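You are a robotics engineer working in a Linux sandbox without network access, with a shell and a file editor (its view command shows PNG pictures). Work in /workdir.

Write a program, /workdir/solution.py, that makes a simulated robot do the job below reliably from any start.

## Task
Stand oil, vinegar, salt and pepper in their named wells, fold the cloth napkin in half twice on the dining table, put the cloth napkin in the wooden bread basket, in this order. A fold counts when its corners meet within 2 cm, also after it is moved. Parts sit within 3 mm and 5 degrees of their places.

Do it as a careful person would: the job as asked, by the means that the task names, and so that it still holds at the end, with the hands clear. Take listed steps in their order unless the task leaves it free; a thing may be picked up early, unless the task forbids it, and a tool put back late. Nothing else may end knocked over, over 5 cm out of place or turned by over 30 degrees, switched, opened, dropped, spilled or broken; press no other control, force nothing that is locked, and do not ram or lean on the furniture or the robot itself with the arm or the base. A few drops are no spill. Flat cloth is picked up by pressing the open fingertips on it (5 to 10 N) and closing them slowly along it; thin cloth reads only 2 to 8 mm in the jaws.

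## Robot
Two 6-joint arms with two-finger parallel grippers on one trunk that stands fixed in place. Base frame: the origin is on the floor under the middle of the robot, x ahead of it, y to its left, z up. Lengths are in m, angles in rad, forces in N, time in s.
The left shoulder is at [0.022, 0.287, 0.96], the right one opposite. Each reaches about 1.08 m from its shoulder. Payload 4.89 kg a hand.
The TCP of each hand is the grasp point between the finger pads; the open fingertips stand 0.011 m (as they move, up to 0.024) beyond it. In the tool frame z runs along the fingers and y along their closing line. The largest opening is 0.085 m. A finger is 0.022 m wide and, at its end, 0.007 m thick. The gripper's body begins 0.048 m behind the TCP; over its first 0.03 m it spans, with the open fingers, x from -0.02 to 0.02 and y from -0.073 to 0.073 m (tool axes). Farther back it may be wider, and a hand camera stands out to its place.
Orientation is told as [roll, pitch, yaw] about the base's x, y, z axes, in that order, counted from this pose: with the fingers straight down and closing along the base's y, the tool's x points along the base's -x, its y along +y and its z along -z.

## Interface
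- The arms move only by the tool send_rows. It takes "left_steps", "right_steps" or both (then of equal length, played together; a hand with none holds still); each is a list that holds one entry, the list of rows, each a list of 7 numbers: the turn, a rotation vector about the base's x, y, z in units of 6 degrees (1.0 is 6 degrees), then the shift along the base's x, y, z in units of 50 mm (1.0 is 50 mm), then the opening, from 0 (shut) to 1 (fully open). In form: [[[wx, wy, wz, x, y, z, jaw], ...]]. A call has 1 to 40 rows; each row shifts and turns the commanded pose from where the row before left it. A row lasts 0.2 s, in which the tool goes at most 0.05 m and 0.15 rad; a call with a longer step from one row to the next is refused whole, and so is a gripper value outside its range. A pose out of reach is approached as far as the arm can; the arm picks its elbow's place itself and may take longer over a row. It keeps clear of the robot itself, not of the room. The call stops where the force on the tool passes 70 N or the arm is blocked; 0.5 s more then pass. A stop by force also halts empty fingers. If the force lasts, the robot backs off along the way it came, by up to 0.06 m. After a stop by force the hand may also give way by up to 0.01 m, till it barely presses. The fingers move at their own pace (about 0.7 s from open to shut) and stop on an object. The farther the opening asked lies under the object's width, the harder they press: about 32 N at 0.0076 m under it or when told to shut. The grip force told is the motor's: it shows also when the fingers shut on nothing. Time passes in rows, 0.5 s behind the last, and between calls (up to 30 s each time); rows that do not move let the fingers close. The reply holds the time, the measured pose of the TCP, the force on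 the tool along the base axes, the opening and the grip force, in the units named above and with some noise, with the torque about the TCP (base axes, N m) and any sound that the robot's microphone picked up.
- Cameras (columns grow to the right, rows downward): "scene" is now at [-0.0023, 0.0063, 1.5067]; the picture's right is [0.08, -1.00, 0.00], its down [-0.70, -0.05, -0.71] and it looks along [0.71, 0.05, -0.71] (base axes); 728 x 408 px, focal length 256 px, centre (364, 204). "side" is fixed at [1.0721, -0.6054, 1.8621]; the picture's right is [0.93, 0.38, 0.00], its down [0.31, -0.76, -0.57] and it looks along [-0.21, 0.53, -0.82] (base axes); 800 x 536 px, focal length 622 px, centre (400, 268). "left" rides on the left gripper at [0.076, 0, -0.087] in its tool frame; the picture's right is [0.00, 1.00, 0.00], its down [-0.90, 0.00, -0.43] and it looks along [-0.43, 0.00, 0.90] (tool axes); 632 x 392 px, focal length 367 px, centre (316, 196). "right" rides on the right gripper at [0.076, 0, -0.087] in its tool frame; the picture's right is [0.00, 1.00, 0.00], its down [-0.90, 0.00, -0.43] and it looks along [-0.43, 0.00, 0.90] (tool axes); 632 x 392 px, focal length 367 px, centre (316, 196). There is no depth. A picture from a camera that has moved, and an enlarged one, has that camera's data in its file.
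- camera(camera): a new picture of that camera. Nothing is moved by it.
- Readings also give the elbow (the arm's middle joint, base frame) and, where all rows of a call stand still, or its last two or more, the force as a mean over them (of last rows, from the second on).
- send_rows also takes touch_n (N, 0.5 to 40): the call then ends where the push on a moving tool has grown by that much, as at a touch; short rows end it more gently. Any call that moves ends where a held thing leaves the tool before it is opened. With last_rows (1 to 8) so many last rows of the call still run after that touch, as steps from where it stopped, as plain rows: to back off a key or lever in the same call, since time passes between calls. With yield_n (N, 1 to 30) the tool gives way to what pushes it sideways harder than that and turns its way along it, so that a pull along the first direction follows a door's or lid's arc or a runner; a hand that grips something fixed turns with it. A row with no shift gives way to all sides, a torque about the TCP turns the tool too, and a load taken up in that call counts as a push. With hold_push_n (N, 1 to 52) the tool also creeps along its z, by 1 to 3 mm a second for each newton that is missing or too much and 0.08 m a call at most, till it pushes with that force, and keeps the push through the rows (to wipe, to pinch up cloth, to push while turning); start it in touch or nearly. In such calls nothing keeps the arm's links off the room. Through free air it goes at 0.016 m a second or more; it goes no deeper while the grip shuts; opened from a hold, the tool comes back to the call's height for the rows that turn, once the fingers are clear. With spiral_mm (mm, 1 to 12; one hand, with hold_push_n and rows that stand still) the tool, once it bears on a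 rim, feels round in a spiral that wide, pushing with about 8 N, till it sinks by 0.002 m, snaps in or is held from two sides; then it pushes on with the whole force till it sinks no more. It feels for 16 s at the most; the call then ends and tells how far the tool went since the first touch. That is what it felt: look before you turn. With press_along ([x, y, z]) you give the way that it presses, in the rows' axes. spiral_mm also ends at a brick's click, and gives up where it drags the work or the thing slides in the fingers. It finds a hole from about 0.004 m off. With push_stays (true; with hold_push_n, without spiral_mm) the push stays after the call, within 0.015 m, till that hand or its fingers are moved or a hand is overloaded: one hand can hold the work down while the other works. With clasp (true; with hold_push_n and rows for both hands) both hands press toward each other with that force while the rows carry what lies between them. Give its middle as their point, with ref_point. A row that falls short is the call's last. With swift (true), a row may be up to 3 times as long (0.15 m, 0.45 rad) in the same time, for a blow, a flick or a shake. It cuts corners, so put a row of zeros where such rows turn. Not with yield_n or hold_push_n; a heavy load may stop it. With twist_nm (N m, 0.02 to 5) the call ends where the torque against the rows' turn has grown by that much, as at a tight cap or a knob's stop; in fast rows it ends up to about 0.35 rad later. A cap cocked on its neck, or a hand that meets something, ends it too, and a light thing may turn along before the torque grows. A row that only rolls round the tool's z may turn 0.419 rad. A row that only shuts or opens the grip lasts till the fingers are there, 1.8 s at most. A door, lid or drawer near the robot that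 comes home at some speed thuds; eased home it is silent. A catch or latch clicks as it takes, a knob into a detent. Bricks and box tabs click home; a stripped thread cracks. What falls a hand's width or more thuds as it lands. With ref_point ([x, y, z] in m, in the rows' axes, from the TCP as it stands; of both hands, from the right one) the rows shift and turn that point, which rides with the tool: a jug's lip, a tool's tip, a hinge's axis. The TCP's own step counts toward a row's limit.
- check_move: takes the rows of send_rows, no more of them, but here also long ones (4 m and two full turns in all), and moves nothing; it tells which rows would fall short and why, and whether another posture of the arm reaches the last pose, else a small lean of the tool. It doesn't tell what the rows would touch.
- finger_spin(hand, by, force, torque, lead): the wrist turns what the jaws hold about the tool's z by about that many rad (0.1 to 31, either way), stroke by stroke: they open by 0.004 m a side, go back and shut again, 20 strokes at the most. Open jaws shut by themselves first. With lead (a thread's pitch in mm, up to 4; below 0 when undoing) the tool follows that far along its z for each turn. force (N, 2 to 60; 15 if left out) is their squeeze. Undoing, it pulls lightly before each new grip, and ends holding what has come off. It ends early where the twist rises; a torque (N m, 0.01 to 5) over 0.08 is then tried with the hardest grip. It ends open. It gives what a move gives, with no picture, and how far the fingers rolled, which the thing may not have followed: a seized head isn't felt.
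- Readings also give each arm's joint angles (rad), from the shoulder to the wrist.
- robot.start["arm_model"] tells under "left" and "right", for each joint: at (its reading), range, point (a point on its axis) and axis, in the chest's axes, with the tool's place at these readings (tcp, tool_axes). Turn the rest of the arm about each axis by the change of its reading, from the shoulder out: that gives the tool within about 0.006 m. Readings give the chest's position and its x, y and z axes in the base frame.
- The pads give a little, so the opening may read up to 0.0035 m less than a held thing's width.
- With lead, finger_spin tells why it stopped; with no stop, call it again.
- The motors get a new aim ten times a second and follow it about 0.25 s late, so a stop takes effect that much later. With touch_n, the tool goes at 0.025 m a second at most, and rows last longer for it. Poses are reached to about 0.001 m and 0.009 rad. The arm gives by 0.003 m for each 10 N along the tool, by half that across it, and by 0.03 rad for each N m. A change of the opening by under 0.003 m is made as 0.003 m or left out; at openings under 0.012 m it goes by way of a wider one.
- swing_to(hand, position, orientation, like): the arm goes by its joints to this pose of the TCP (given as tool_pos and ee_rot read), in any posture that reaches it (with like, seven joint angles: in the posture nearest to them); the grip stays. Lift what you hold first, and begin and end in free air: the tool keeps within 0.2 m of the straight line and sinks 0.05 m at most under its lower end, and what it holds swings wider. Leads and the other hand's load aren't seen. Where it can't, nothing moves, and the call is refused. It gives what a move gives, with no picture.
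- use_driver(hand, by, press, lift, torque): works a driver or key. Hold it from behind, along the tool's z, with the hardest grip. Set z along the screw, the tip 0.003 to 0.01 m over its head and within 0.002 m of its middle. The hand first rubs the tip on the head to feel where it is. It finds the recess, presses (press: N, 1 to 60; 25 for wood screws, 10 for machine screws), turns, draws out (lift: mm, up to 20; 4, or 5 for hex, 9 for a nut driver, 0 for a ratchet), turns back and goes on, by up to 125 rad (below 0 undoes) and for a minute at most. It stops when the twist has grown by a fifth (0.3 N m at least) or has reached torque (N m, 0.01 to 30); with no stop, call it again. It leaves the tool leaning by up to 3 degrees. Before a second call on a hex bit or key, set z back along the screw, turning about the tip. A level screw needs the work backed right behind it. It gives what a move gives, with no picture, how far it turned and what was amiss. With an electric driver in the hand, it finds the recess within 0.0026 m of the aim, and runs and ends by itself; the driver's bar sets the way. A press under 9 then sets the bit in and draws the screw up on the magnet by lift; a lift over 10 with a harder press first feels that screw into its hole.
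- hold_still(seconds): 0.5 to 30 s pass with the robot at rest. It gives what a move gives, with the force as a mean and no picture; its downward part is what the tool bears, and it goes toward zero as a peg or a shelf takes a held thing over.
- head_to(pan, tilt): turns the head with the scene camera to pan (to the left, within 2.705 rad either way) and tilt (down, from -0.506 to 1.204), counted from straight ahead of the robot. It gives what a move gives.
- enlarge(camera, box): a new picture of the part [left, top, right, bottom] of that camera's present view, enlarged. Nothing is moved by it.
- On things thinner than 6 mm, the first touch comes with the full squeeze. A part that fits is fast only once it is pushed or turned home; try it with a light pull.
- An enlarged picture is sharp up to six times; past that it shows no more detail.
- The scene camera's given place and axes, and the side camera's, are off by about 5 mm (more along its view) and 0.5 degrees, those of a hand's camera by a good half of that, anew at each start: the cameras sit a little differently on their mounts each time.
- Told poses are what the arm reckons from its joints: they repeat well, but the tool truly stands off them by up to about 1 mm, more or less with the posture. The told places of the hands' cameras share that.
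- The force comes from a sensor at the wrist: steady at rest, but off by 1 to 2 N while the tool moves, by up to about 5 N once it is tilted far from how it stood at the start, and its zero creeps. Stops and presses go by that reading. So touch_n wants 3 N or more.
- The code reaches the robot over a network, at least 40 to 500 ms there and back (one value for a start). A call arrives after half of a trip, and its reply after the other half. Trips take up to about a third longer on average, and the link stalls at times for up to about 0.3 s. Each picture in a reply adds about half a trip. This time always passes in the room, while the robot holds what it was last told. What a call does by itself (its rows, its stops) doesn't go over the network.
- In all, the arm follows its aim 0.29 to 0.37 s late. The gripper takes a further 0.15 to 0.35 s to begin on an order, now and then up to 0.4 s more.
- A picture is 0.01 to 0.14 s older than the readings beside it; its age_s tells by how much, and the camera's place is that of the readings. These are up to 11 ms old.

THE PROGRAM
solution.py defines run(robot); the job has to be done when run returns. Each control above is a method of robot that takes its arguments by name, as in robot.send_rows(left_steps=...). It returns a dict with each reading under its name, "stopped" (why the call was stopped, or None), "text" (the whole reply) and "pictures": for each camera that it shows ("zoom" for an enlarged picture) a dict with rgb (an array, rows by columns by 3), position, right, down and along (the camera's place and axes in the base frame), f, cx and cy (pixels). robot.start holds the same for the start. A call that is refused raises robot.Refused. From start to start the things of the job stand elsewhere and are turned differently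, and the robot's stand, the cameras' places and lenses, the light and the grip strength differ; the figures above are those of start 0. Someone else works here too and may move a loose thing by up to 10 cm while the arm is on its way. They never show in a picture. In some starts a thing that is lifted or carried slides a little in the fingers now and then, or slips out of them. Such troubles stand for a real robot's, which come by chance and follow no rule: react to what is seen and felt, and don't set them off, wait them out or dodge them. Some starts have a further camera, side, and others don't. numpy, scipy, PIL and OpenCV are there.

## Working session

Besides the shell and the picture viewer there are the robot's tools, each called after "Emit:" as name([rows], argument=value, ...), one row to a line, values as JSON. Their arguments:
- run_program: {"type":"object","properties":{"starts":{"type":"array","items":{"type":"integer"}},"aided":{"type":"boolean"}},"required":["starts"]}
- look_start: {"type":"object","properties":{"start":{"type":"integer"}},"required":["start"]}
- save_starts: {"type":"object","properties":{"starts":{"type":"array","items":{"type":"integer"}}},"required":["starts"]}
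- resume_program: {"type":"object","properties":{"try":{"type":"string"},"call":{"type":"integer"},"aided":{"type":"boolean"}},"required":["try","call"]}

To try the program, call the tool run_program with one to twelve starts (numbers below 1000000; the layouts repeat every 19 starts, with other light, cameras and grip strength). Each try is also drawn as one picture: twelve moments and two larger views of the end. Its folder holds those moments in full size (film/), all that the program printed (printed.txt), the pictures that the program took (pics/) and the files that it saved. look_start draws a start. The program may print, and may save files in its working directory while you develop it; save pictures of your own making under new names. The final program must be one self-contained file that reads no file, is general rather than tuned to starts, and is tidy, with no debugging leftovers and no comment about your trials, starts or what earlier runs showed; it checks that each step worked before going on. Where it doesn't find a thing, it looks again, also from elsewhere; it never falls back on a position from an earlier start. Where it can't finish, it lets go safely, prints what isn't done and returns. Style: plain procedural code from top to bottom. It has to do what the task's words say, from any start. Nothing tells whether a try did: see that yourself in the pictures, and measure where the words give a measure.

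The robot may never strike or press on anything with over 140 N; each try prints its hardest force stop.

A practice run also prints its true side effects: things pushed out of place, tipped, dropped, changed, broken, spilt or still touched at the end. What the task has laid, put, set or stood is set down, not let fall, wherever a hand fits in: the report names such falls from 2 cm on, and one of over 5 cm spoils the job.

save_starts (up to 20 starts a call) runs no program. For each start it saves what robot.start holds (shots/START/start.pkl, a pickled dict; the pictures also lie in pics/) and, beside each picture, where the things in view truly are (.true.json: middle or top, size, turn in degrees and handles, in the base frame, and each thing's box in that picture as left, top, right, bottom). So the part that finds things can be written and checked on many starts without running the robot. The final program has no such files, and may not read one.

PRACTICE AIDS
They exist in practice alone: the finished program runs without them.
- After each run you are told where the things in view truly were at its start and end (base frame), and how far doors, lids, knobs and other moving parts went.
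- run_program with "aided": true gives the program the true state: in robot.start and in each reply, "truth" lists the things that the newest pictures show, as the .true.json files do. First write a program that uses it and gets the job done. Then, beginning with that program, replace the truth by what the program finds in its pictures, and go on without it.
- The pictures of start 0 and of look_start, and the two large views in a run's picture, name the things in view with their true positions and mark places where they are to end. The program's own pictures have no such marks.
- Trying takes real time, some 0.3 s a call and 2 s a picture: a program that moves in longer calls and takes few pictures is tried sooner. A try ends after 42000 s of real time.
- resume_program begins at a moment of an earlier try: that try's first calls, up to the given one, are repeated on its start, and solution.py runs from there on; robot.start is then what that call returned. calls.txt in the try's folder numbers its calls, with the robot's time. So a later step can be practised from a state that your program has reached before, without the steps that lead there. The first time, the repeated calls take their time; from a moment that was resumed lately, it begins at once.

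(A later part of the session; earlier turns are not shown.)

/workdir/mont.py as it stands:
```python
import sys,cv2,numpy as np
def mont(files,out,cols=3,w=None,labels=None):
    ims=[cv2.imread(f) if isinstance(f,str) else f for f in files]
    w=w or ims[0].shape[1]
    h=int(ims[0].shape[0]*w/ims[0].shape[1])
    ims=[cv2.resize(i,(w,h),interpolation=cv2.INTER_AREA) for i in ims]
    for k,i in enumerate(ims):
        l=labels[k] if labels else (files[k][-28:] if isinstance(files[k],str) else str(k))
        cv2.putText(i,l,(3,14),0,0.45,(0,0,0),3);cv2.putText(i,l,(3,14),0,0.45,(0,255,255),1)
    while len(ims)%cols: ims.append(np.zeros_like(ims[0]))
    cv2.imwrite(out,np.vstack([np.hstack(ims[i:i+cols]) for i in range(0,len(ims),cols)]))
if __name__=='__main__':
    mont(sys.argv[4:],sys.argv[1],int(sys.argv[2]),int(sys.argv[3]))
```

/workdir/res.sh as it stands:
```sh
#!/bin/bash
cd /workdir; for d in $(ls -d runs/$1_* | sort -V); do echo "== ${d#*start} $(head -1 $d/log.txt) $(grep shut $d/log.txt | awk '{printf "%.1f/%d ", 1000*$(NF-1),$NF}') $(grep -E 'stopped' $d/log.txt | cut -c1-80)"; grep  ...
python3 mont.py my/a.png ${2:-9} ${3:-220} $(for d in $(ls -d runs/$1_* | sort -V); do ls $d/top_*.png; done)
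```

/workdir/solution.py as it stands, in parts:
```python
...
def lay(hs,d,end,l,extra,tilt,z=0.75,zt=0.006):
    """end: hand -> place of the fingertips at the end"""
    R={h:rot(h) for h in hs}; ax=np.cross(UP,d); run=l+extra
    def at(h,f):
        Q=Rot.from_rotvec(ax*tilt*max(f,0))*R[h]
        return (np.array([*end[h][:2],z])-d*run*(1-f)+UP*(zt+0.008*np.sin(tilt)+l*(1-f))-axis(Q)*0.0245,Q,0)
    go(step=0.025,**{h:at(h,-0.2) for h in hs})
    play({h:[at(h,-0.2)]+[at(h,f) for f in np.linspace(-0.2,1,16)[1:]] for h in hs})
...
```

Emit:
run_program(starts=[0,7,8,10,11,13,14,17], aided=true)

```text
start 0: the program crashed; ended at 20 s after 8 calls; force stops 0; side effects: napkin is still touched; picture: runs/007_start0/film.png
truly, at the start (base frame, m): oil cruet middle [0.925, -0.285, 0.816], turned 0.0 degrees; vinegar cruet middle [0.85, -0.195, 0.816], turned 0.0 degrees; salt cellar middle [0.925, -0.195, 0.803], turned 0.0 degrees; pepper pot middle [0.85, -0.285, 0.803], turned 0.0 degrees; cloth napkin middle [0.821, 0.051, 0.751], its own corners [[0.686, -0.125, 0.751], [0.985, -0.085, 0.751], [0.952, 0.217, 0.751], [0.651, 0.177, 0.751]], 100% lying open; dining table top [1.0, 0.05, 0.75], turned 0.0 degrees; wooden bread basket top [0.824, 0.378, 0.754], turned -54.0 degrees; cruet stand middle [0.72, -0.24, 0.779], turned -90.0 degrees; wooden bread basket middle [0.824, 0.378, 0.77], turned -54.0 degrees
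truly, at the end (base frame, m): oil cruet middle [0.925, -0.285, 0.816], turned 0.0 degrees; vinegar cruet middle [0.85, -0.195, 0.816], turned 0.0 degrees; salt cellar middle [0.925, -0.195, 0.803], turned 0.0 degrees; pepper pot middle [0.85, -0.285, 0.803], turned 0.0 degrees; cloth napkin middle [0.878, 0.059, 0.846], its own corners [[0.886, -0.1, 0.769], [0.893, -0.093, 0.772], [0.855, 0.207, 0.775], [0.849, 0.201, 0.773]], 6% lying open; dining table top [1.0, 0.05, 0.75], turned 0.0 degrees; wooden bread basket top [0.824, 0.378, 0.754], turned -54.0 degrees; cruet board middle [0.8, -0.24, 0.758], turned -90.0 degrees; wooden bread basket middle [0.824, 0.378, 0.77], turned -54.0 degrees; cruet stand middle [0.72, -0.24, 0.779], turned -90.0 degrees
truly, parts that move: green mailer right front ear turns from 90 (shut) to 0 (open) degrees: -0 at the start, -0 to -0 on the way, -0 at the end; green mailer front wall turns from 90 (shut) to 0 (open) degrees: 0 at the start, 0 to 0 on the way, 0 at the end; green mailer left front ear turns from 90 (shut) to 0 (open) degrees: -0 at the start, -0 to -0 on the way, -0 at the end
Traceback (most recent call last):
  File "solution.py", line 28, in run
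    lay(H,-u,{h:g[h]-u*0.11 for h in H},l,extra,tilt); Z(); rep('end1')
    ~~~^^^^^^^^^^^^^^^^^^^^^^^^^^^^^^^^^^^^^^^^^^^^^^
  File "solution.py", line 13, in lay
    play({h:[at(h,-0.2)]+[at(h,f) for f in np.linspace(-0.2,1,16)[1:]] for h in hs})
    ~~~~^^^^^^^^^^^^^^^^^^^^^^^^^^^^^^^^^^^^^^^^^^^^^^^^^^^^^^^^^^^^^^^^^^^^^^^^^^^^
  File "/workdir/dev.py", line 23, in play
    S['r']=S['robot'].send_rows(**{h+'_steps':[rows[h][i:i+40]] for h in rows},**kw)
           ~~~~~~~~~~~~~~~~~~~~^^^^^^^^^^^^^^^^^^^^^^^^^^^^^^^^^^^^^^^^^^^^^^^^^^^^^
Refused: row 1 steps farther than a row can; nothing moved

start 7: the program crashed; ended at 14 s after 8 calls; force stops 0; side effects: napkin is still touched; picture: runs/007_start7/film.png
truly, at the start (base frame, m): oil cruet middle [0.925, -0.285, 0.816], turned 0.0 degrees; vinegar cruet middle [0.85, -0.195, 0.816], turned 0.0 degrees; salt cellar middle [0.925, -0.195, 0.803], turned 0.0 degrees; pepper pot middle [0.85, -0.285, 0.803], turned 0.0 degrees; cloth napkin middle [0.821, 0.051, 0.751], its own corners [[0.686, -0.125, 0.751], [0.985, -0.085, 0.751], [0.952, 0.217, 0.751], [0.651, 0.177, 0.751]], 100% lying open; dining table top [1.0, 0.05, 0.75], turned 0.0 degrees; wooden bread basket top [0.778, 0.388, 0.754], turned -64.0 degrees; cruet stand middle [0.72, -0.24, 0.779], turned -90.0 degrees; cruet board middle [0.8, -0.24, 0.758], turned -90.0 degrees
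truly, at the end (base frame, m): oil cruet middle [0.925, -0.285, 0.816], turned 0.0 degrees; vinegar cruet middle [0.85, -0.195, 0.816], turned 0.0 degrees; salt cellar middle [0.925, -0.195, 0.803], turned 0.0 degrees; pepper pot middle [0.85, -0.285, 0.803], turned 0.0 degrees; cloth napkin middle [0.876, 0.059, 0.848], its own corners [[0.878, -0.1, 0.772], [0.885, -0.093, 0.774], [0.857, 0.207, 0.778], [0.855, 0.203, 0.775]], 7% lying open; dining table top [1.0, 0.05, 0.75], turned 0.0 degrees; wooden bread basket top [0.778, 0.388, 0.754], turned -64.0 degrees; cruet board middle [0.8, -0.24, 0.758], turned -90.0 degrees; cruet stand middle [0.72, -0.24, 0.779], turned -90.0 degrees; wooden bread basket middle [0.778, 0.388, 0.77], turned -64.0 degrees
truly, parts that move: green mailer right front ear turns from 90 (shut) to 0 (open) degrees: -0 at the start, -0 to -0 on the way, -0 at the end; green mailer front wall turns from 90 (shut) to 0 (open) degrees: 0 at the start, 0 to 0 on the way, 0 at the end; green mailer left front ear turns from 90 (shut) to 0 (open) degrees: -0 at the start, -0 to -0 on the way, -0 at the end
Traceback (most recent call last):
  File "solution.py", line 28, in run
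    lay(H,-u,{h:g[h]-u*0.11 for h in H},l,extra,tilt); Z(); rep('end1')
    ~~~^^^^^^^^^^^^^^^^^^^^^^^^^^^^^^^^^^^^^^^^^^^^^^
  File "solution.py", line 13, in lay
    play({h:[at(h,-0.2)]+[at(h,f) for f in np.linspace(-0.2,1,16)[1:]] for h in hs})
    ~~~~^^^^^^^^^^^^^^^^^^^^^^^^^^^^^^^^^^^^^^^^^^^^^^^^^^^^^^^^^^^^^^^^^^^^^^^^^^^^
  File "/workdir/dev.py", line 23, in play
    S['r']=S['robot'].send_rows(**{h+'_steps':[rows[h][i:i+40]] for h in rows},**kw)
           ~~~~~~~~~~~~~~~~~~~~^^^^^^^^^^^^^^^^^^^^^^^^^^^^^^^^^^^^^^^^^^^^^^^^^^^^^
Refused: row 1 steps farther than a row can; nothing moved

start 8: the program crashed; ended at 24 s after 8 calls; force stops 0; side effects: napkin is still touched; picture: runs/007_start8/film.png
truly, at the start (base frame, m): oil cruet middle [0.925, -0.285, 0.816], turned 0.0 degrees; vinegar cruet middle [0.85, -0.195, 0.816], turned 0.0 degrees; salt cellar middle [0.925, -0.195, 0.803], turned 0.0 degrees; pepper pot middle [0.85, -0.285, 0.803], turned 0.0 degrees; cloth napkin middle [0.821, 0.051, 0.751], its own corners [[0.686, -0.125, 0.751], [0.985, -0.085, 0.751], [0.952, 0.217, 0.751], [0.651, 0.177, 0.751]], 100% lying open; dining table top [1.0, 0.05, 0.75], turned 0.0 degrees; wooden bread basket top [0.781, 0.388, 0.754], turned -119.0 degrees; cruet stand middle [0.72, -0.24, 0.779], turned -90.0 degrees; cruet board middle [0.8, -0.24, 0.758], turned -90.0 degrees
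truly, at the end (base frame, m): oil cruet middle [0.925, -0.285, 0.816], turned 0.0 degrees; vinegar cruet middle [0.85, -0.195, 0.816], turned 0.0 degrees; salt cellar middle [0.925, -0.195, 0.803], turned 0.0 degrees; pepper pot middle [0.85, -0.285, 0.803], turned 0.0 degrees; cloth napkin middle [0.88, 0.058, 0.84], its own corners [[0.892, -0.102, 0.767], [0.897, -0.094, 0.765], [0.854, 0.205, 0.768], [0.848, 0.198, 0.769]], 7% lying open; dining table top [1.0, 0.05, 0.75], turned 0.0 degrees; wooden bread basket top [0.781, 0.388, 0.754], turned -119.0 degrees; cruet board middle [0.8, -0.24, 0.758], turned -90.0 degrees; wooden bread basket middle [0.781, 0.388, 0.77], turned -119.0 degrees; cruet stand middle [0.72, -0.24, 0.779], turned -90.0 degrees
truly, parts that move: green mailer right front ear turns from 90 (shut) to 0 (open) degrees: -0 at the start, -0 to -0 on the way, -0 at the end; green mailer front wall turns from 90 (shut) to 0 (open) degrees: 0 at the start, 0 to 0 on the way, 0 at the end; green mailer left front ear turns from 90 (shut) to 0 (open) degrees: -0 at the start, -0 to -0 on the way, -0 at the end
Traceback (most recent call last):
  File "solution.py", line 28, in run
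    lay(H,-u,{h:g[h]-u*0.11 for h in H},l,extra,tilt); Z(); rep('end1')
    ~~~^^^^^^^^^^^^^^^^^^^^^^^^^^^^^^^^^^^^^^^^^^^^^^
  File "solution.py", line 13, in lay
    play({h:[at(h,-0.2)]+[at(h,f) for f in np.linspace(-0.2,1,16)[1:]] for h in hs})
    ~~~~^^^^^^^^^^^^^^^^^^^^^^^^^^^^^^^^^^^^^^^^^^^^^^^^^^^^^^^^^^^^^^^^^^^^^^^^^^^^
  File "/workdir/dev.py", line 23, in play
    S['r']=S['robot'].send_rows(**{h+'_steps':[rows[h][i:i+40]] for h in rows},**kw)
           ~~~~~~~~~~~~~~~~~~~~^^^^^^^^^^^^^^^^^^^^^^^^^^^^^^^^^^^^^^^^^^^^^^^^^^^^^
Refused: row 1 steps farther than a row can; nothing moved

start 10: the program crashed; ended at 21 s after 8 calls; force stops 0; side effects: napkin is still touched; picture: runs/007_start10/film.png
truly, at the start (base frame, m): oil cruet middle [0.925, -0.285, 0.816], turned 0.0 degrees; vinegar cruet middle [0.85, -0.195, 0.816], turned 0.0 degrees; salt cellar middle [0.925, -0.195, 0.803], turned 0.0 degrees; pepper pot middle [0.85, -0.285, 0.803], turned 0.0 degrees; cloth napkin middle [0.821, 0.051, 0.751], its own corners [[0.686, -0.125, 0.751], [0.985, -0.085, 0.751], [0.952, 0.217, 0.751], [0.651, 0.177, 0.751]], 100% lying open; dining table top [1.0, 0.05, 0.75], turned 0.0 degrees; wooden bread basket top [0.746, 0.381, 0.754], turned -83.0 degrees; cruet stand middle [0.72, -0.24, 0.779], turned -90.0 degrees; cruet board middle [0.8, -0.24, 0.758], turned -90.0 degrees; wooden bread basket middle [0.746, 0.381, 0.77], turned -83.0 degrees
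truly, at the end (base frame, m): oil cruet middle [0.925, -0.285, 0.816], turned 0.0 degrees; vinegar cruet middle [0.85, -0.195, 0.816], turned 0.0 degrees; salt cellar middle [0.925, -0.195, 0.803], turned 0.0 degrees; pepper pot middle [0.85, -0.285, 0.803], turned 0.0 degrees; cloth napkin middle [0.884, 0.06, 0.843], its own corners [[0.9, -0.103, 0.772], [0.906, -0.089, 0.767], [0.869, 0.213, 0.774], [0.872, 0.2, 0.768]], 6% lying open; dining table top [1.0, 0.05, 0.75], turned 0.0 degrees; wooden bread basket top [0.746, 0.381, 0.754], turned -83.0 degrees; cruet board middle [0.8, -0.24, 0.758], turned -90.0 degrees; cruet stand middle [0.72, -0.24, 0.779], turned -90.0 degrees; wooden bread basket middle [0.746, 0.381, 0.77], turned -83.0 degrees
truly, parts that move: green mailer right front ear turns from 90 (shut) to 0 (open) degrees: -0 at the start, -0 to -0 on the way, -0 at the end; green mailer front wall turns from 90 (shut) to 0 (open) degrees: 0 at the start, 0 to 0 on the way, 0 at the end; green mailer left front ear turns from 90 (shut) to 0 (open) degrees: -0 at the start, -0 to -0 on the way, -0 at the end
Traceback (most recent call last):
  File "solution.py", line 28, in run
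    lay(H,-u,{h:g[h]-u*0.11 for h in H},l,extra,tilt); Z(); rep('end1')
    ~~~^^^^^^^^^^^^^^^^^^^^^^^^^^^^^^^^^^^^^^^^^^^^^^
  File "solution.py", line 13, in lay
    play({h:[at(h,-0.2)]+[at(h,f) for f in np.linspace(-0.2,1,16)[1:]] for h in hs})
    ~~~~^^^^^^^^^^^^^^^^^^^^^^^^^^^^^^^^^^^^^^^^^^^^^^^^^^^^^^^^^^^^^^^^^^^^^^^^^^^^
  File "/workdir/dev.py", line 23, in play
    S['r']=S['robot'].send_rows(**{h+'_steps':[rows[h][i:i+40]] for h in rows},**kw)
           ~~~~~~~~~~~~~~~~~~~~^^^^^^^^^^^^^^^^^^^^^^^^^^^^^^^^^^^^^^^^^^^^^^^^^^^^^
Refused: row 1 steps farther than a row can; nothing moved

start 11: the program crashed; ended at 52 s after 22 calls; force stops 0; side effects: napkin is still touched; picture: runs/007_start11/film.png
truly, at the start (base frame, m): oil cruet middle [0.925, -0.285, 0.816], turned 0.0 degrees; vinegar cruet middle [0.85, -0.195, 0.816], turned 0.0 degrees; salt cellar middle [0.925, -0.195, 0.803], turned 0.0 degrees; pepper pot middle [0.85, -0.285, 0.803], turned 0.0 degrees; cloth napkin middle [0.821, 0.051, 0.751], its own corners [[0.686, -0.125, 0.751], [0.985, -0.085, 0.751], [0.952, 0.217, 0.751], [0.651, 0.177, 0.751]], 100% lying open; dining table top [1.0, 0.05, 0.75], turned 0.0 degrees; wooden bread basket top [0.82, 0.366, 0.754], turned -85.0 degrees; wooden bread basket middle [0.82, 0.366, 0.77], turned -85.0 degrees; cruet stand middle [0.72, -0.24, 0.779], turned -90.0 degrees; cruet board middle [0.8, -0.24, 0.758], turned -90.0 degrees
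truly, at the end (base frame, m): oil cruet middle [0.925, -0.285, 0.816], turned 0.0 degrees; vinegar cruet middle [0.85, -0.195, 0.816], turned 0.0 degrees; salt cellar middle [0.925, -0.195, 0.803], turned 0.0 degrees; pepper pot middle [0.85, -0.285, 0.803], turned 0.0 degrees; cloth napkin middle [0.879, 0.045, 0.849], its own corners [[0.901, 0.031, 0.766], [0.914, 0.025, 0.792], [0.903, 0.029, 0.757], [0.883, 0.034, 0.758]], 9% lying open; dining table top [1.0, 0.05, 0.75], turned 0.0 degrees; wooden bread basket top [0.82, 0.366, 0.754], turned -85.0 degrees; cruet stand middle [0.72, -0.24, 0.779], turned -90.0 degrees; cruet board middle [0.8, -0.24, 0.758], turned -90.0 degrees; wooden bread basket middle [0.82, 0.366, 0.77], turned -85.0 degrees
truly, parts that move: green mailer right front ear turns from 90 (shut) to 0 (open) degrees: -0 at the start, -0 to -0 on the way, -0 at the end; green mailer front wall turns from 90 (shut) to 0 (open) degrees: 0 at the start, 0 to 0 on the way, 0 at the end; green mailer left front ear turns from 90 (shut) to 0 (open) degrees: -0 at the start, -0 to -0 on the way, -0 at the end
Traceback (most recent call last):
  File "solution.py", line 42, in run
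    lay(['left'],v,{'left':G+v*0.06},l,extra,tilt,zt=0.01); Z(); rep('end2')
    ~~~^^^^^^^^^^^^^^^^^^^^^^^^^^^^^^^^^^^^^^^^^^^^^^^^^^^
  File "solution.py", line 13, in lay
    play({h:[at(h,-0.2)]+[at(h,f) for f in np.linspace(-0.2,1,16)[1:]] for h in hs})
    ~~~~^^^^^^^^^^^^^^^^^^^^^^^^^^^^^^^^^^^^^^^^^^^^^^^^^^^^^^^^^^^^^^^^^^^^^^^^^^^^
  File "/workdir/dev.py", line 23, in play
    S['r']=S['robot'].send_rows(**{h+'_steps':[rows[h][i:i+40]] for h in rows},**kw)
           ~~~~~~~~~~~~~~~~~~~~^^^^^^^^^^^^^^^^^^^^^^^^^^^^^^^^^^^^^^^^^^^^^^^^^^^^^
Refused: row 1 steps farther than a row can; nothing moved

start 13: the program crashed; ended at 20 s after 8 calls; force stops 0; side effects: napkin is still touched; picture: runs/007_start13/film.png
truly, at the start (base frame, m): oil cruet middle [0.925, -0.285, 0.816], turned 0.0 degrees; vinegar cruet middle [0.85, -0.195, 0.816], turned 0.0 degrees; salt cellar middle [0.925, -0.195, 0.803], turned 0.0 degrees; pepper pot middle [0.85, -0.285, 0.803], turned 0.0 degrees; cloth napkin middle [0.821, 0.051, 0.751], its own corners [[0.686, -0.125, 0.751], [0.985, -0.085, 0.751], [0.952, 0.217, 0.751], [0.651, 0.177, 0.751]], 100% lying open; dining table top [1.0, 0.05, 0.75], turned 0.0 degrees; wooden bread basket top [0.745, 0.385, 0.754], turned -87.0 degrees; wooden bread basket middle [0.745, 0.385, 0.77], turned -87.0 degrees; cruet stand middle [0.72, -0.24, 0.779], turned -90.0 degrees
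truly, at the end (base frame, m): oil cruet middle [0.925, -0.285, 0.816], turned 0.0 degrees; vinegar cruet middle [0.85, -0.195, 0.816], turned 0.0 degrees; salt cellar middle [0.925, -0.195, 0.803], turned 0.0 degrees; pepper pot middle [0.85, -0.285, 0.803], turned 0.0 degrees; cloth napkin middle [0.877, 0.059, 0.845], its own corners [[0.886, -0.099, 0.767], [0.894, -0.092, 0.771], [0.858, 0.208, 0.775], [0.852, 0.202, 0.772]], 6% lying open; dining table top [1.0, 0.05, 0.75], turned 0.0 degrees; wooden bread basket top [0.745, 0.385, 0.754], turned -87.0 degrees; cruet board middle [0.8, -0.24, 0.758], turned -90.0 degrees; cruet stand middle [0.72, -0.24, 0.779], turned -90.0 degrees; wooden bread basket middle [0.745, 0.385, 0.77], turned -87.0 degrees
truly, parts that move: green mailer right front ear turns from 90 (shut) to 0 (open) degrees: -0 at the start, -0 to -0 on the way, -0 at the end; green mailer front wall turns from 90 (shut) to 0 (open) degrees: 0 at the start, 0 to 0 on the way, 0 at the end; green mailer left front ear turns from 90 (shut) to 0 (open) degrees: -0 at the start, -0 to -0 on the way, -0 at the end
Traceback (most recent call last):
  File "solution.py", line 28, in run
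    lay(H,-u,{h:g[h]-u*0.11 for h in H},l,extra,tilt); Z(); rep('end1')
    ~~~^^^^^^^^^^^^^^^^^^^^^^^^^^^^^^^^^^^^^^^^^^^^^^
  File "solution.py", line 13, in lay
    play({h:[at(h,-0.2)]+[at(h,f) for f in np.linspace(-0.2,1,16)[1:]] for h in hs})
    ~~~~^^^^^^^^^^^^^^^^^^^^^^^^^^^^^^^^^^^^^^^^^^^^^^^^^^^^^^^^^^^^^^^^^^^^^^^^^^^^
  File "/workdir/dev.py", line 23, in play
    S['r']=S['robot'].send_rows(**{h+'_steps':[rows[h][i:i+40]] for h in rows},**kw)
           ~~~~~~~~~~~~~~~~~~~~^^^^^^^^^^^^^^^^^^^^^^^^^^^^^^^^^^^^^^^^^^^^^^^^^^^^^
Refused: row 1 steps farther than a row can; nothing moved

start 14: the program crashed; ended at 20 s after 8 calls; force stops 0; side effects: napkin is still touched; picture: runs/007_start14/film.png
truly, at the start (base frame, m): oil cruet middle [0.925, -0.285, 0.816], turned 0.0 degrees; vinegar cruet middle [0.85, -0.195, 0.816], turned 0.0 degrees; salt cellar middle [0.925, -0.195, 0.803], turned 0.0 degrees; pepper pot middle [0.85, -0.285, 0.803], turned 0.0 degrees; cloth napkin middle [0.821, 0.051, 0.751], its own corners [[0.686, -0.125, 0.751], [0.985, -0.085, 0.751], [0.952, 0.217, 0.751], [0.651, 0.177, 0.751]], 100% lying open; dining table top [1.0, 0.05, 0.75], turned 0.0 degrees; wooden bread basket top [0.768, 0.347, 0.754], turned -93.0 degrees; cruet stand middle [0.72, -0.24, 0.779], turned -90.0 degrees; cruet board middle [0.8, -0.24, 0.758], turned -90.0 degrees
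truly, at the end (base frame, m): oil cruet middle [0.925, -0.285, 0.816], turned 0.0 degrees; vinegar cruet middle [0.85, -0.195, 0.816], turned 0.0 degrees; salt cellar middle [0.925, -0.195, 0.803], turned 0.0 degrees; pepper pot middle [0.85, -0.285, 0.803], turned 0.0 degrees; cloth napkin middle [0.884, 0.06, 0.842], its own corners [[0.895, -0.098, 0.765], [0.903, -0.093, 0.769], [0.869, 0.208, 0.77], [0.866, 0.204, 0.769]], 6% lying open; dining table top [1.0, 0.05, 0.75], turned 0.0 degrees; wooden bread basket top [0.768, 0.347, 0.754], turned -93.0 degrees; cruet board middle [0.8, -0.24, 0.758], turned -90.0 degrees; wooden bread basket middle [0.768, 0.347, 0.77], turned -93.0 degrees; cruet stand middle [0.72, -0.24, 0.779], turned -90.0 degrees
truly, parts that move: green mailer right front ear turns from 90 (shut) to 0 (open) degrees: -0 at the start, -0 to -0 on the way, -0 at the end; green mailer front wall turns from 90 (shut) to 0 (open) degrees: 0 at the start, 0 to 0 on the way, 0 at the end; green mailer left front ear turns from 90 (shut) to 0 (open) degrees: -0 at the start, -0 to -0 on the way, -0 at the end
Traceback (most recent call last):
  File "solution.py", line 28, in run
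    lay(H,-u,{h:g[h]-u*0.11 for h in H},l,extra,tilt); Z(); rep('end1')
    ~~~^^^^^^^^^^^^^^^^^^^^^^^^^^^^^^^^^^^^^^^^^^^^^^
  File "solution.py", line 13, in lay
    play({h:[at(h,-0.2)]+[at(h,f) for f in np.linspace(-0.2,1,16)[1:]] for h in hs})
    ~~~~^^^^^^^^^^^^^^^^^^^^^^^^^^^^^^^^^^^^^^^^^^^^^^^^^^^^^^^^^^^^^^^^^^^^^^^^^^^^
  File "/workdir/dev.py", line 23, in play
    S['r']=S['robot'].send_rows(**{h+'_steps':[rows[h][i:i+40]] for h in rows},**kw)
           ~~~~~~~~~~~~~~~~~~~~^^^^^^^^^^^^^^^^^^^^^^^^^^^^^^^^^^^^^^^^^^^^^^^^^^^^^
Refused: row 1 steps farther than a row can; nothing moved

start 17: the program crashed; ended at 45 s after 22 calls; force stops 0; side effects: napkin is still touched; picture: runs/007_start17/film.png
truly, at the start (base frame, m): oil cruet middle [0.925, -0.285, 0.816], turned 0.0 degrees; vinegar cruet middle [0.85, -0.195, 0.816], turned 0.0 degrees; salt cellar middle [0.925, -0.195, 0.803], turned 0.0 degrees; pepper pot middle [0.85, -0.285, 0.803], turned 0.0 degrees; cloth napkin middle [0.821, 0.051, 0.751], its own corners [[0.686, -0.125, 0.751], [0.985, -0.085, 0.751], [0.952, 0.217, 0.751], [0.651, 0.177, 0.751]], 100% lying open; dining table top [1.0, 0.05, 0.75], turned 0.0 degrees; wooden bread basket top [0.799, 0.374, 0.754], turned -114.0 degrees; cruet stand middle [0.72, -0.24, 0.779], turned -90.0 degrees; cruet board middle [0.8, -0.24, 0.758], turned -90.0 degrees
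truly, at the end (base frame, m): oil cruet middle [0.925, -0.285, 0.816], turned 0.0 degrees; vinegar cruet middle [0.85, -0.195, 0.816], turned 0.0 degrees; salt cellar middle [0.925, -0.195, 0.803], turned 0.0 degrees; pepper pot middle [0.85, -0.285, 0.803], turned 0.0 degrees; cloth napkin middle [0.889, 0.047, 0.841], its own corners [[0.872, 0.023, 0.761], [0.91, 0.038, 0.775], [0.932, 0.041, 0.765], [0.904, 0.042, 0.76]], 9% lying open; dining table top [1.0, 0.05, 0.75], turned 0.0 degrees; wooden bread basket top [0.799, 0.374, 0.754], turned -114.0 degrees; cruet stand middle [0.72, -0.24, 0.779], turned -90.0 degrees; cruet board middle [0.8, -0.24, 0.758], turned -90.0 degrees; wooden bread basket middle [0.799, 0.374, 0.77], turned -114.0 degrees
truly, parts that move: green mailer right front ear turns from 90 (shut) to 0 (open) degrees: -0 at the start, -0 to -0 on the way, -0 at the end; green mailer front wall turns from 90 (shut) to 0 (open) degrees: 0 at the start, 0 to 0 on the way, 0 at the end; green mailer left front ear turns from 90 (shut) to 0 (open) degrees: -0 at the start, -0 to -0 on the way, -0 at the end
Traceback (most recent call last):
  File "solution.py", line 42, in run
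    lay(['left'],v,{'left':G+v*0.06},l,extra,tilt,zt=0.01); Z(); rep('end2')
    ~~~^^^^^^^^^^^^^^^^^^^^^^^^^^^^^^^^^^^^^^^^^^^^^^^^^^^
  File "solution.py", line 13, in lay
    play({h:[at(h,-0.2)]+[at(h,f) for f in np.linspace(-0.2,1,16)[1:]] for h in hs})
    ~~~~^^^^^^^^^^^^^^^^^^^^^^^^^^^^^^^^^^^^^^^^^^^^^^^^^^^^^^^^^^^^^^^^^^^^^^^^^^^^
  File "/workdir/dev.py", line 23, in play
    S['r']=S['robot'].send_rows(**{h+'_steps':[rows[h][i:i+40]] for h in rows},**kw)
           ~~~~~~~~~~~~~~~~~~~~^^^^^^^^^^^^^^^^^^^^^^^^^^^^^^^^^^^^^^^^^^^^^^^^^^^^^
Refused: row 1 steps farther than a row can; nothing moved
```

```bash
cd /workdir; ./res.sh 007 6 280
```

```text
== 0 (36, 25, 50, 0.0, 60, 45) 2.0/17 2.0/16  

== 7 (36, 25, 50, 0.5, 60, 45) 2.0/22 1.6/30  

== 8 (45, 15, 80, 0.0, 45, 45) 2.4/3 1.9/13  

== 10 (45, 15, 80, 0.5, 45, 40) 2.4/4 2.4/3  

== 11 (40, 35, 30, 0.0, 75, 50) 2.1/25 2.1/18 3.6/41  
1 NR-FR [-47 -20] NL-FL [-2 -4] 0.808 max 278|
== 13 (40, 35, 50, 0.5, 75, 50) 2.1/8 2.1/7  

== 14 (40, 20, 80, 0.3, 55, 36) 2.0/9 2.0/18  

== 17 (50, 25, 50, 0.3, 55, 55) 7.2/13 1.6/29 7.2/7  
1 NR-FR [-43 -22] NL-FL [2 -9] 0.814 |ls: cannot access 'runs/007_start0/top_*.png': No such file or directory
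ls: cannot access 'runs/007_start7/top_*.png': No such file or directory
ls: cannot access 'runs/007_start8/top_*.png': No such file or directory
ls: cannot access 'runs/007_start10/top_*.png': No such file or directory
ls: cannot access 'runs/007_start13/top_*.png': No such file or directory
ls: cannot access 'runs/007_start14/top_*.png': No such file or directory
```

View /workdir/my/a.png

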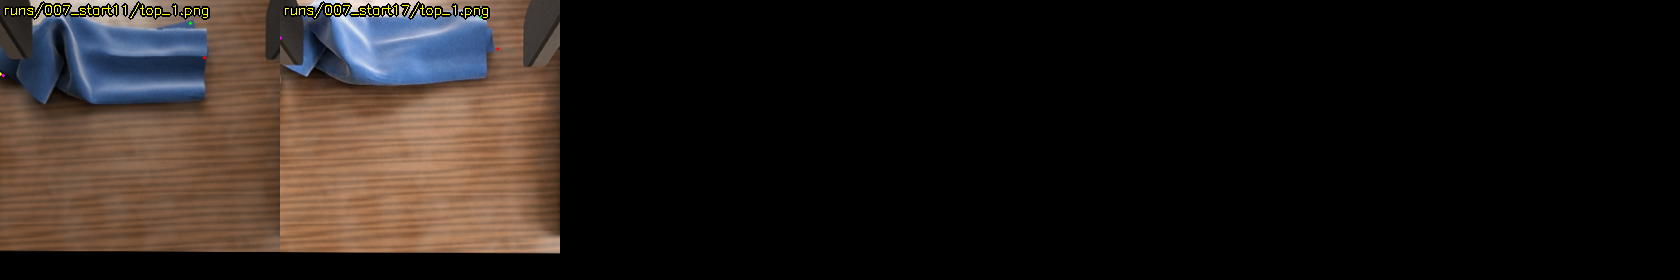

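```bash
cd /workdir
cut -c1-200 runs/007_start0/log.txt; cat runs/007_start0/calls.txt | tr '\n' ';'; echo; cut -c1-200 runs/007_start11/log.txt | sed -n '4,14p'; cat runs/007_start11/calls.txt | tr '\n' ';'; python3 mont.py my/a.png 4 450 $(ls runs/007_start0/pics/*zoom.png runs/007_start11/pics/*zoom.png)
```

```text
(36, 25, 50, 0.0, 60, 45)
  shut right 15.7 141 [ 0.8329 -0.0796  0.7756] [1.0, 0.1, 6.5] 0.002 17.1
  shut left 15.7 141 [0.8055 0.1722 0.7745] [-1.5, 0.7, 6.8] 0.002 16.4
hang1 t 18.1 l [0.8052 0.1725 0.9173] w0.002 g16.8 F[-0.3, 0.1, -0.6] r [ 0.832  -0.0798  0.9181] w0.002 g16.7 F[-0.6, 0.2, -0.6]
      [[0.832, -0.108, 0.758], [0.838, -0.102, 0.761], [0.794, 0.198, 0.762], [0.795, 0.193, 0.759]] top 0.909 open 0.06 {}
1 3.7 s send_rows;2 5.3 s send_rows;3 6.7 s send_rows;4 15.7 s send_rows;5 18.1 s send_rows;6 18.2 s enlarge;7 19.7 s send_rows;
hang1 t 27.2 l [0.8059 0.162  0.9162] w0.0021 g18.9 F[0.1, -0.5, -0.1] r [ 0.8312 -0.0701  0.916 ] w0.0021 g25.1 F[0.5, -0.4, 0.3]
      [[0.834, -0.108, 0.756], [0.841, -0.1, 0.759], [0.794, 0.199, 0.761], [0.788, 0.192, 0.758]] top 0.908 open 0.06 {}
end1 t 29.9 l [0.8876 0.1726 0.9367] w0.0021 g18.1 F[0.2, -2.6, -0.5] r [ 0.8853 -0.0637  0.9298] w0.0021 g24.4 F[0.8, 2.7, -0.3]
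      [[0.887, -0.096, 0.769], [0.893, -0.089, 0.772], [0.879, 0.209, 0.781], [0.869, 0.206, 0.779]] top 0.928 open 0.06 {}
GAP 1 NR-FR [-47 -20] NL-FL [-2 -4] FL-FR [-69 257] NL-NR [-24 273] top 0.808 max 278
fold1 t 38.3 l [0.7103 0.0448 1.0001] w0.0851 g0.0 F[-0.1, 0.1, -0.1] r [ 0.6007 -0.3507  1.0491] w0.0851 g0.1 F[0.7, -1.1, 0.9]
      [[0.881, -0.043, 0.751], [0.928, -0.023, 0.751], [0.859, 0.234, 0.751], [0.857, 0.23, 0.75]] top 0.808 open 0.31 {}
box 0.8411890374493063 0.9260711866777627 -0.14349675908882312 0.03228098863223091
tm -0.017842102212287478 -0.0556078852282961
  shut left 47.0 417 [0.8794 0.0988 0.7775] [0.3, 0.8, 6.2] 0.0036 41.5
hang2 t 49.6 l [0.8781 0.0991 0.9007] w0.0036 g41.3 F[0.1, -0.1, -0.3] r [ 0.6007 -0.3507  1.0491] w0.0851 g0.2 F[0.9, -0.2, 0.3]
1 3.9 s send_rows;2 5.5 s send_rows;3 7.0 s send_rows;4 24.6 s send_rows;5 27.2 s send_rows;6 27.4 s enlarge;7 28.9 s send_rows;8 29.9 s send_rows;9 30.1 s enlarge;10 31.6 s send_rows;11 33.3 s send_rows;12 37.2 s send_rows;13 38.3 s send_rows;14 38.5 s camera;15 40.8 s send_rows;16 42.2 s send_rows;17 47.0 s send_rows;18 47.2 s camera;19 49.6 s send_rows;20 49.8 s enlarge;21 51.3 s send_rows;
```

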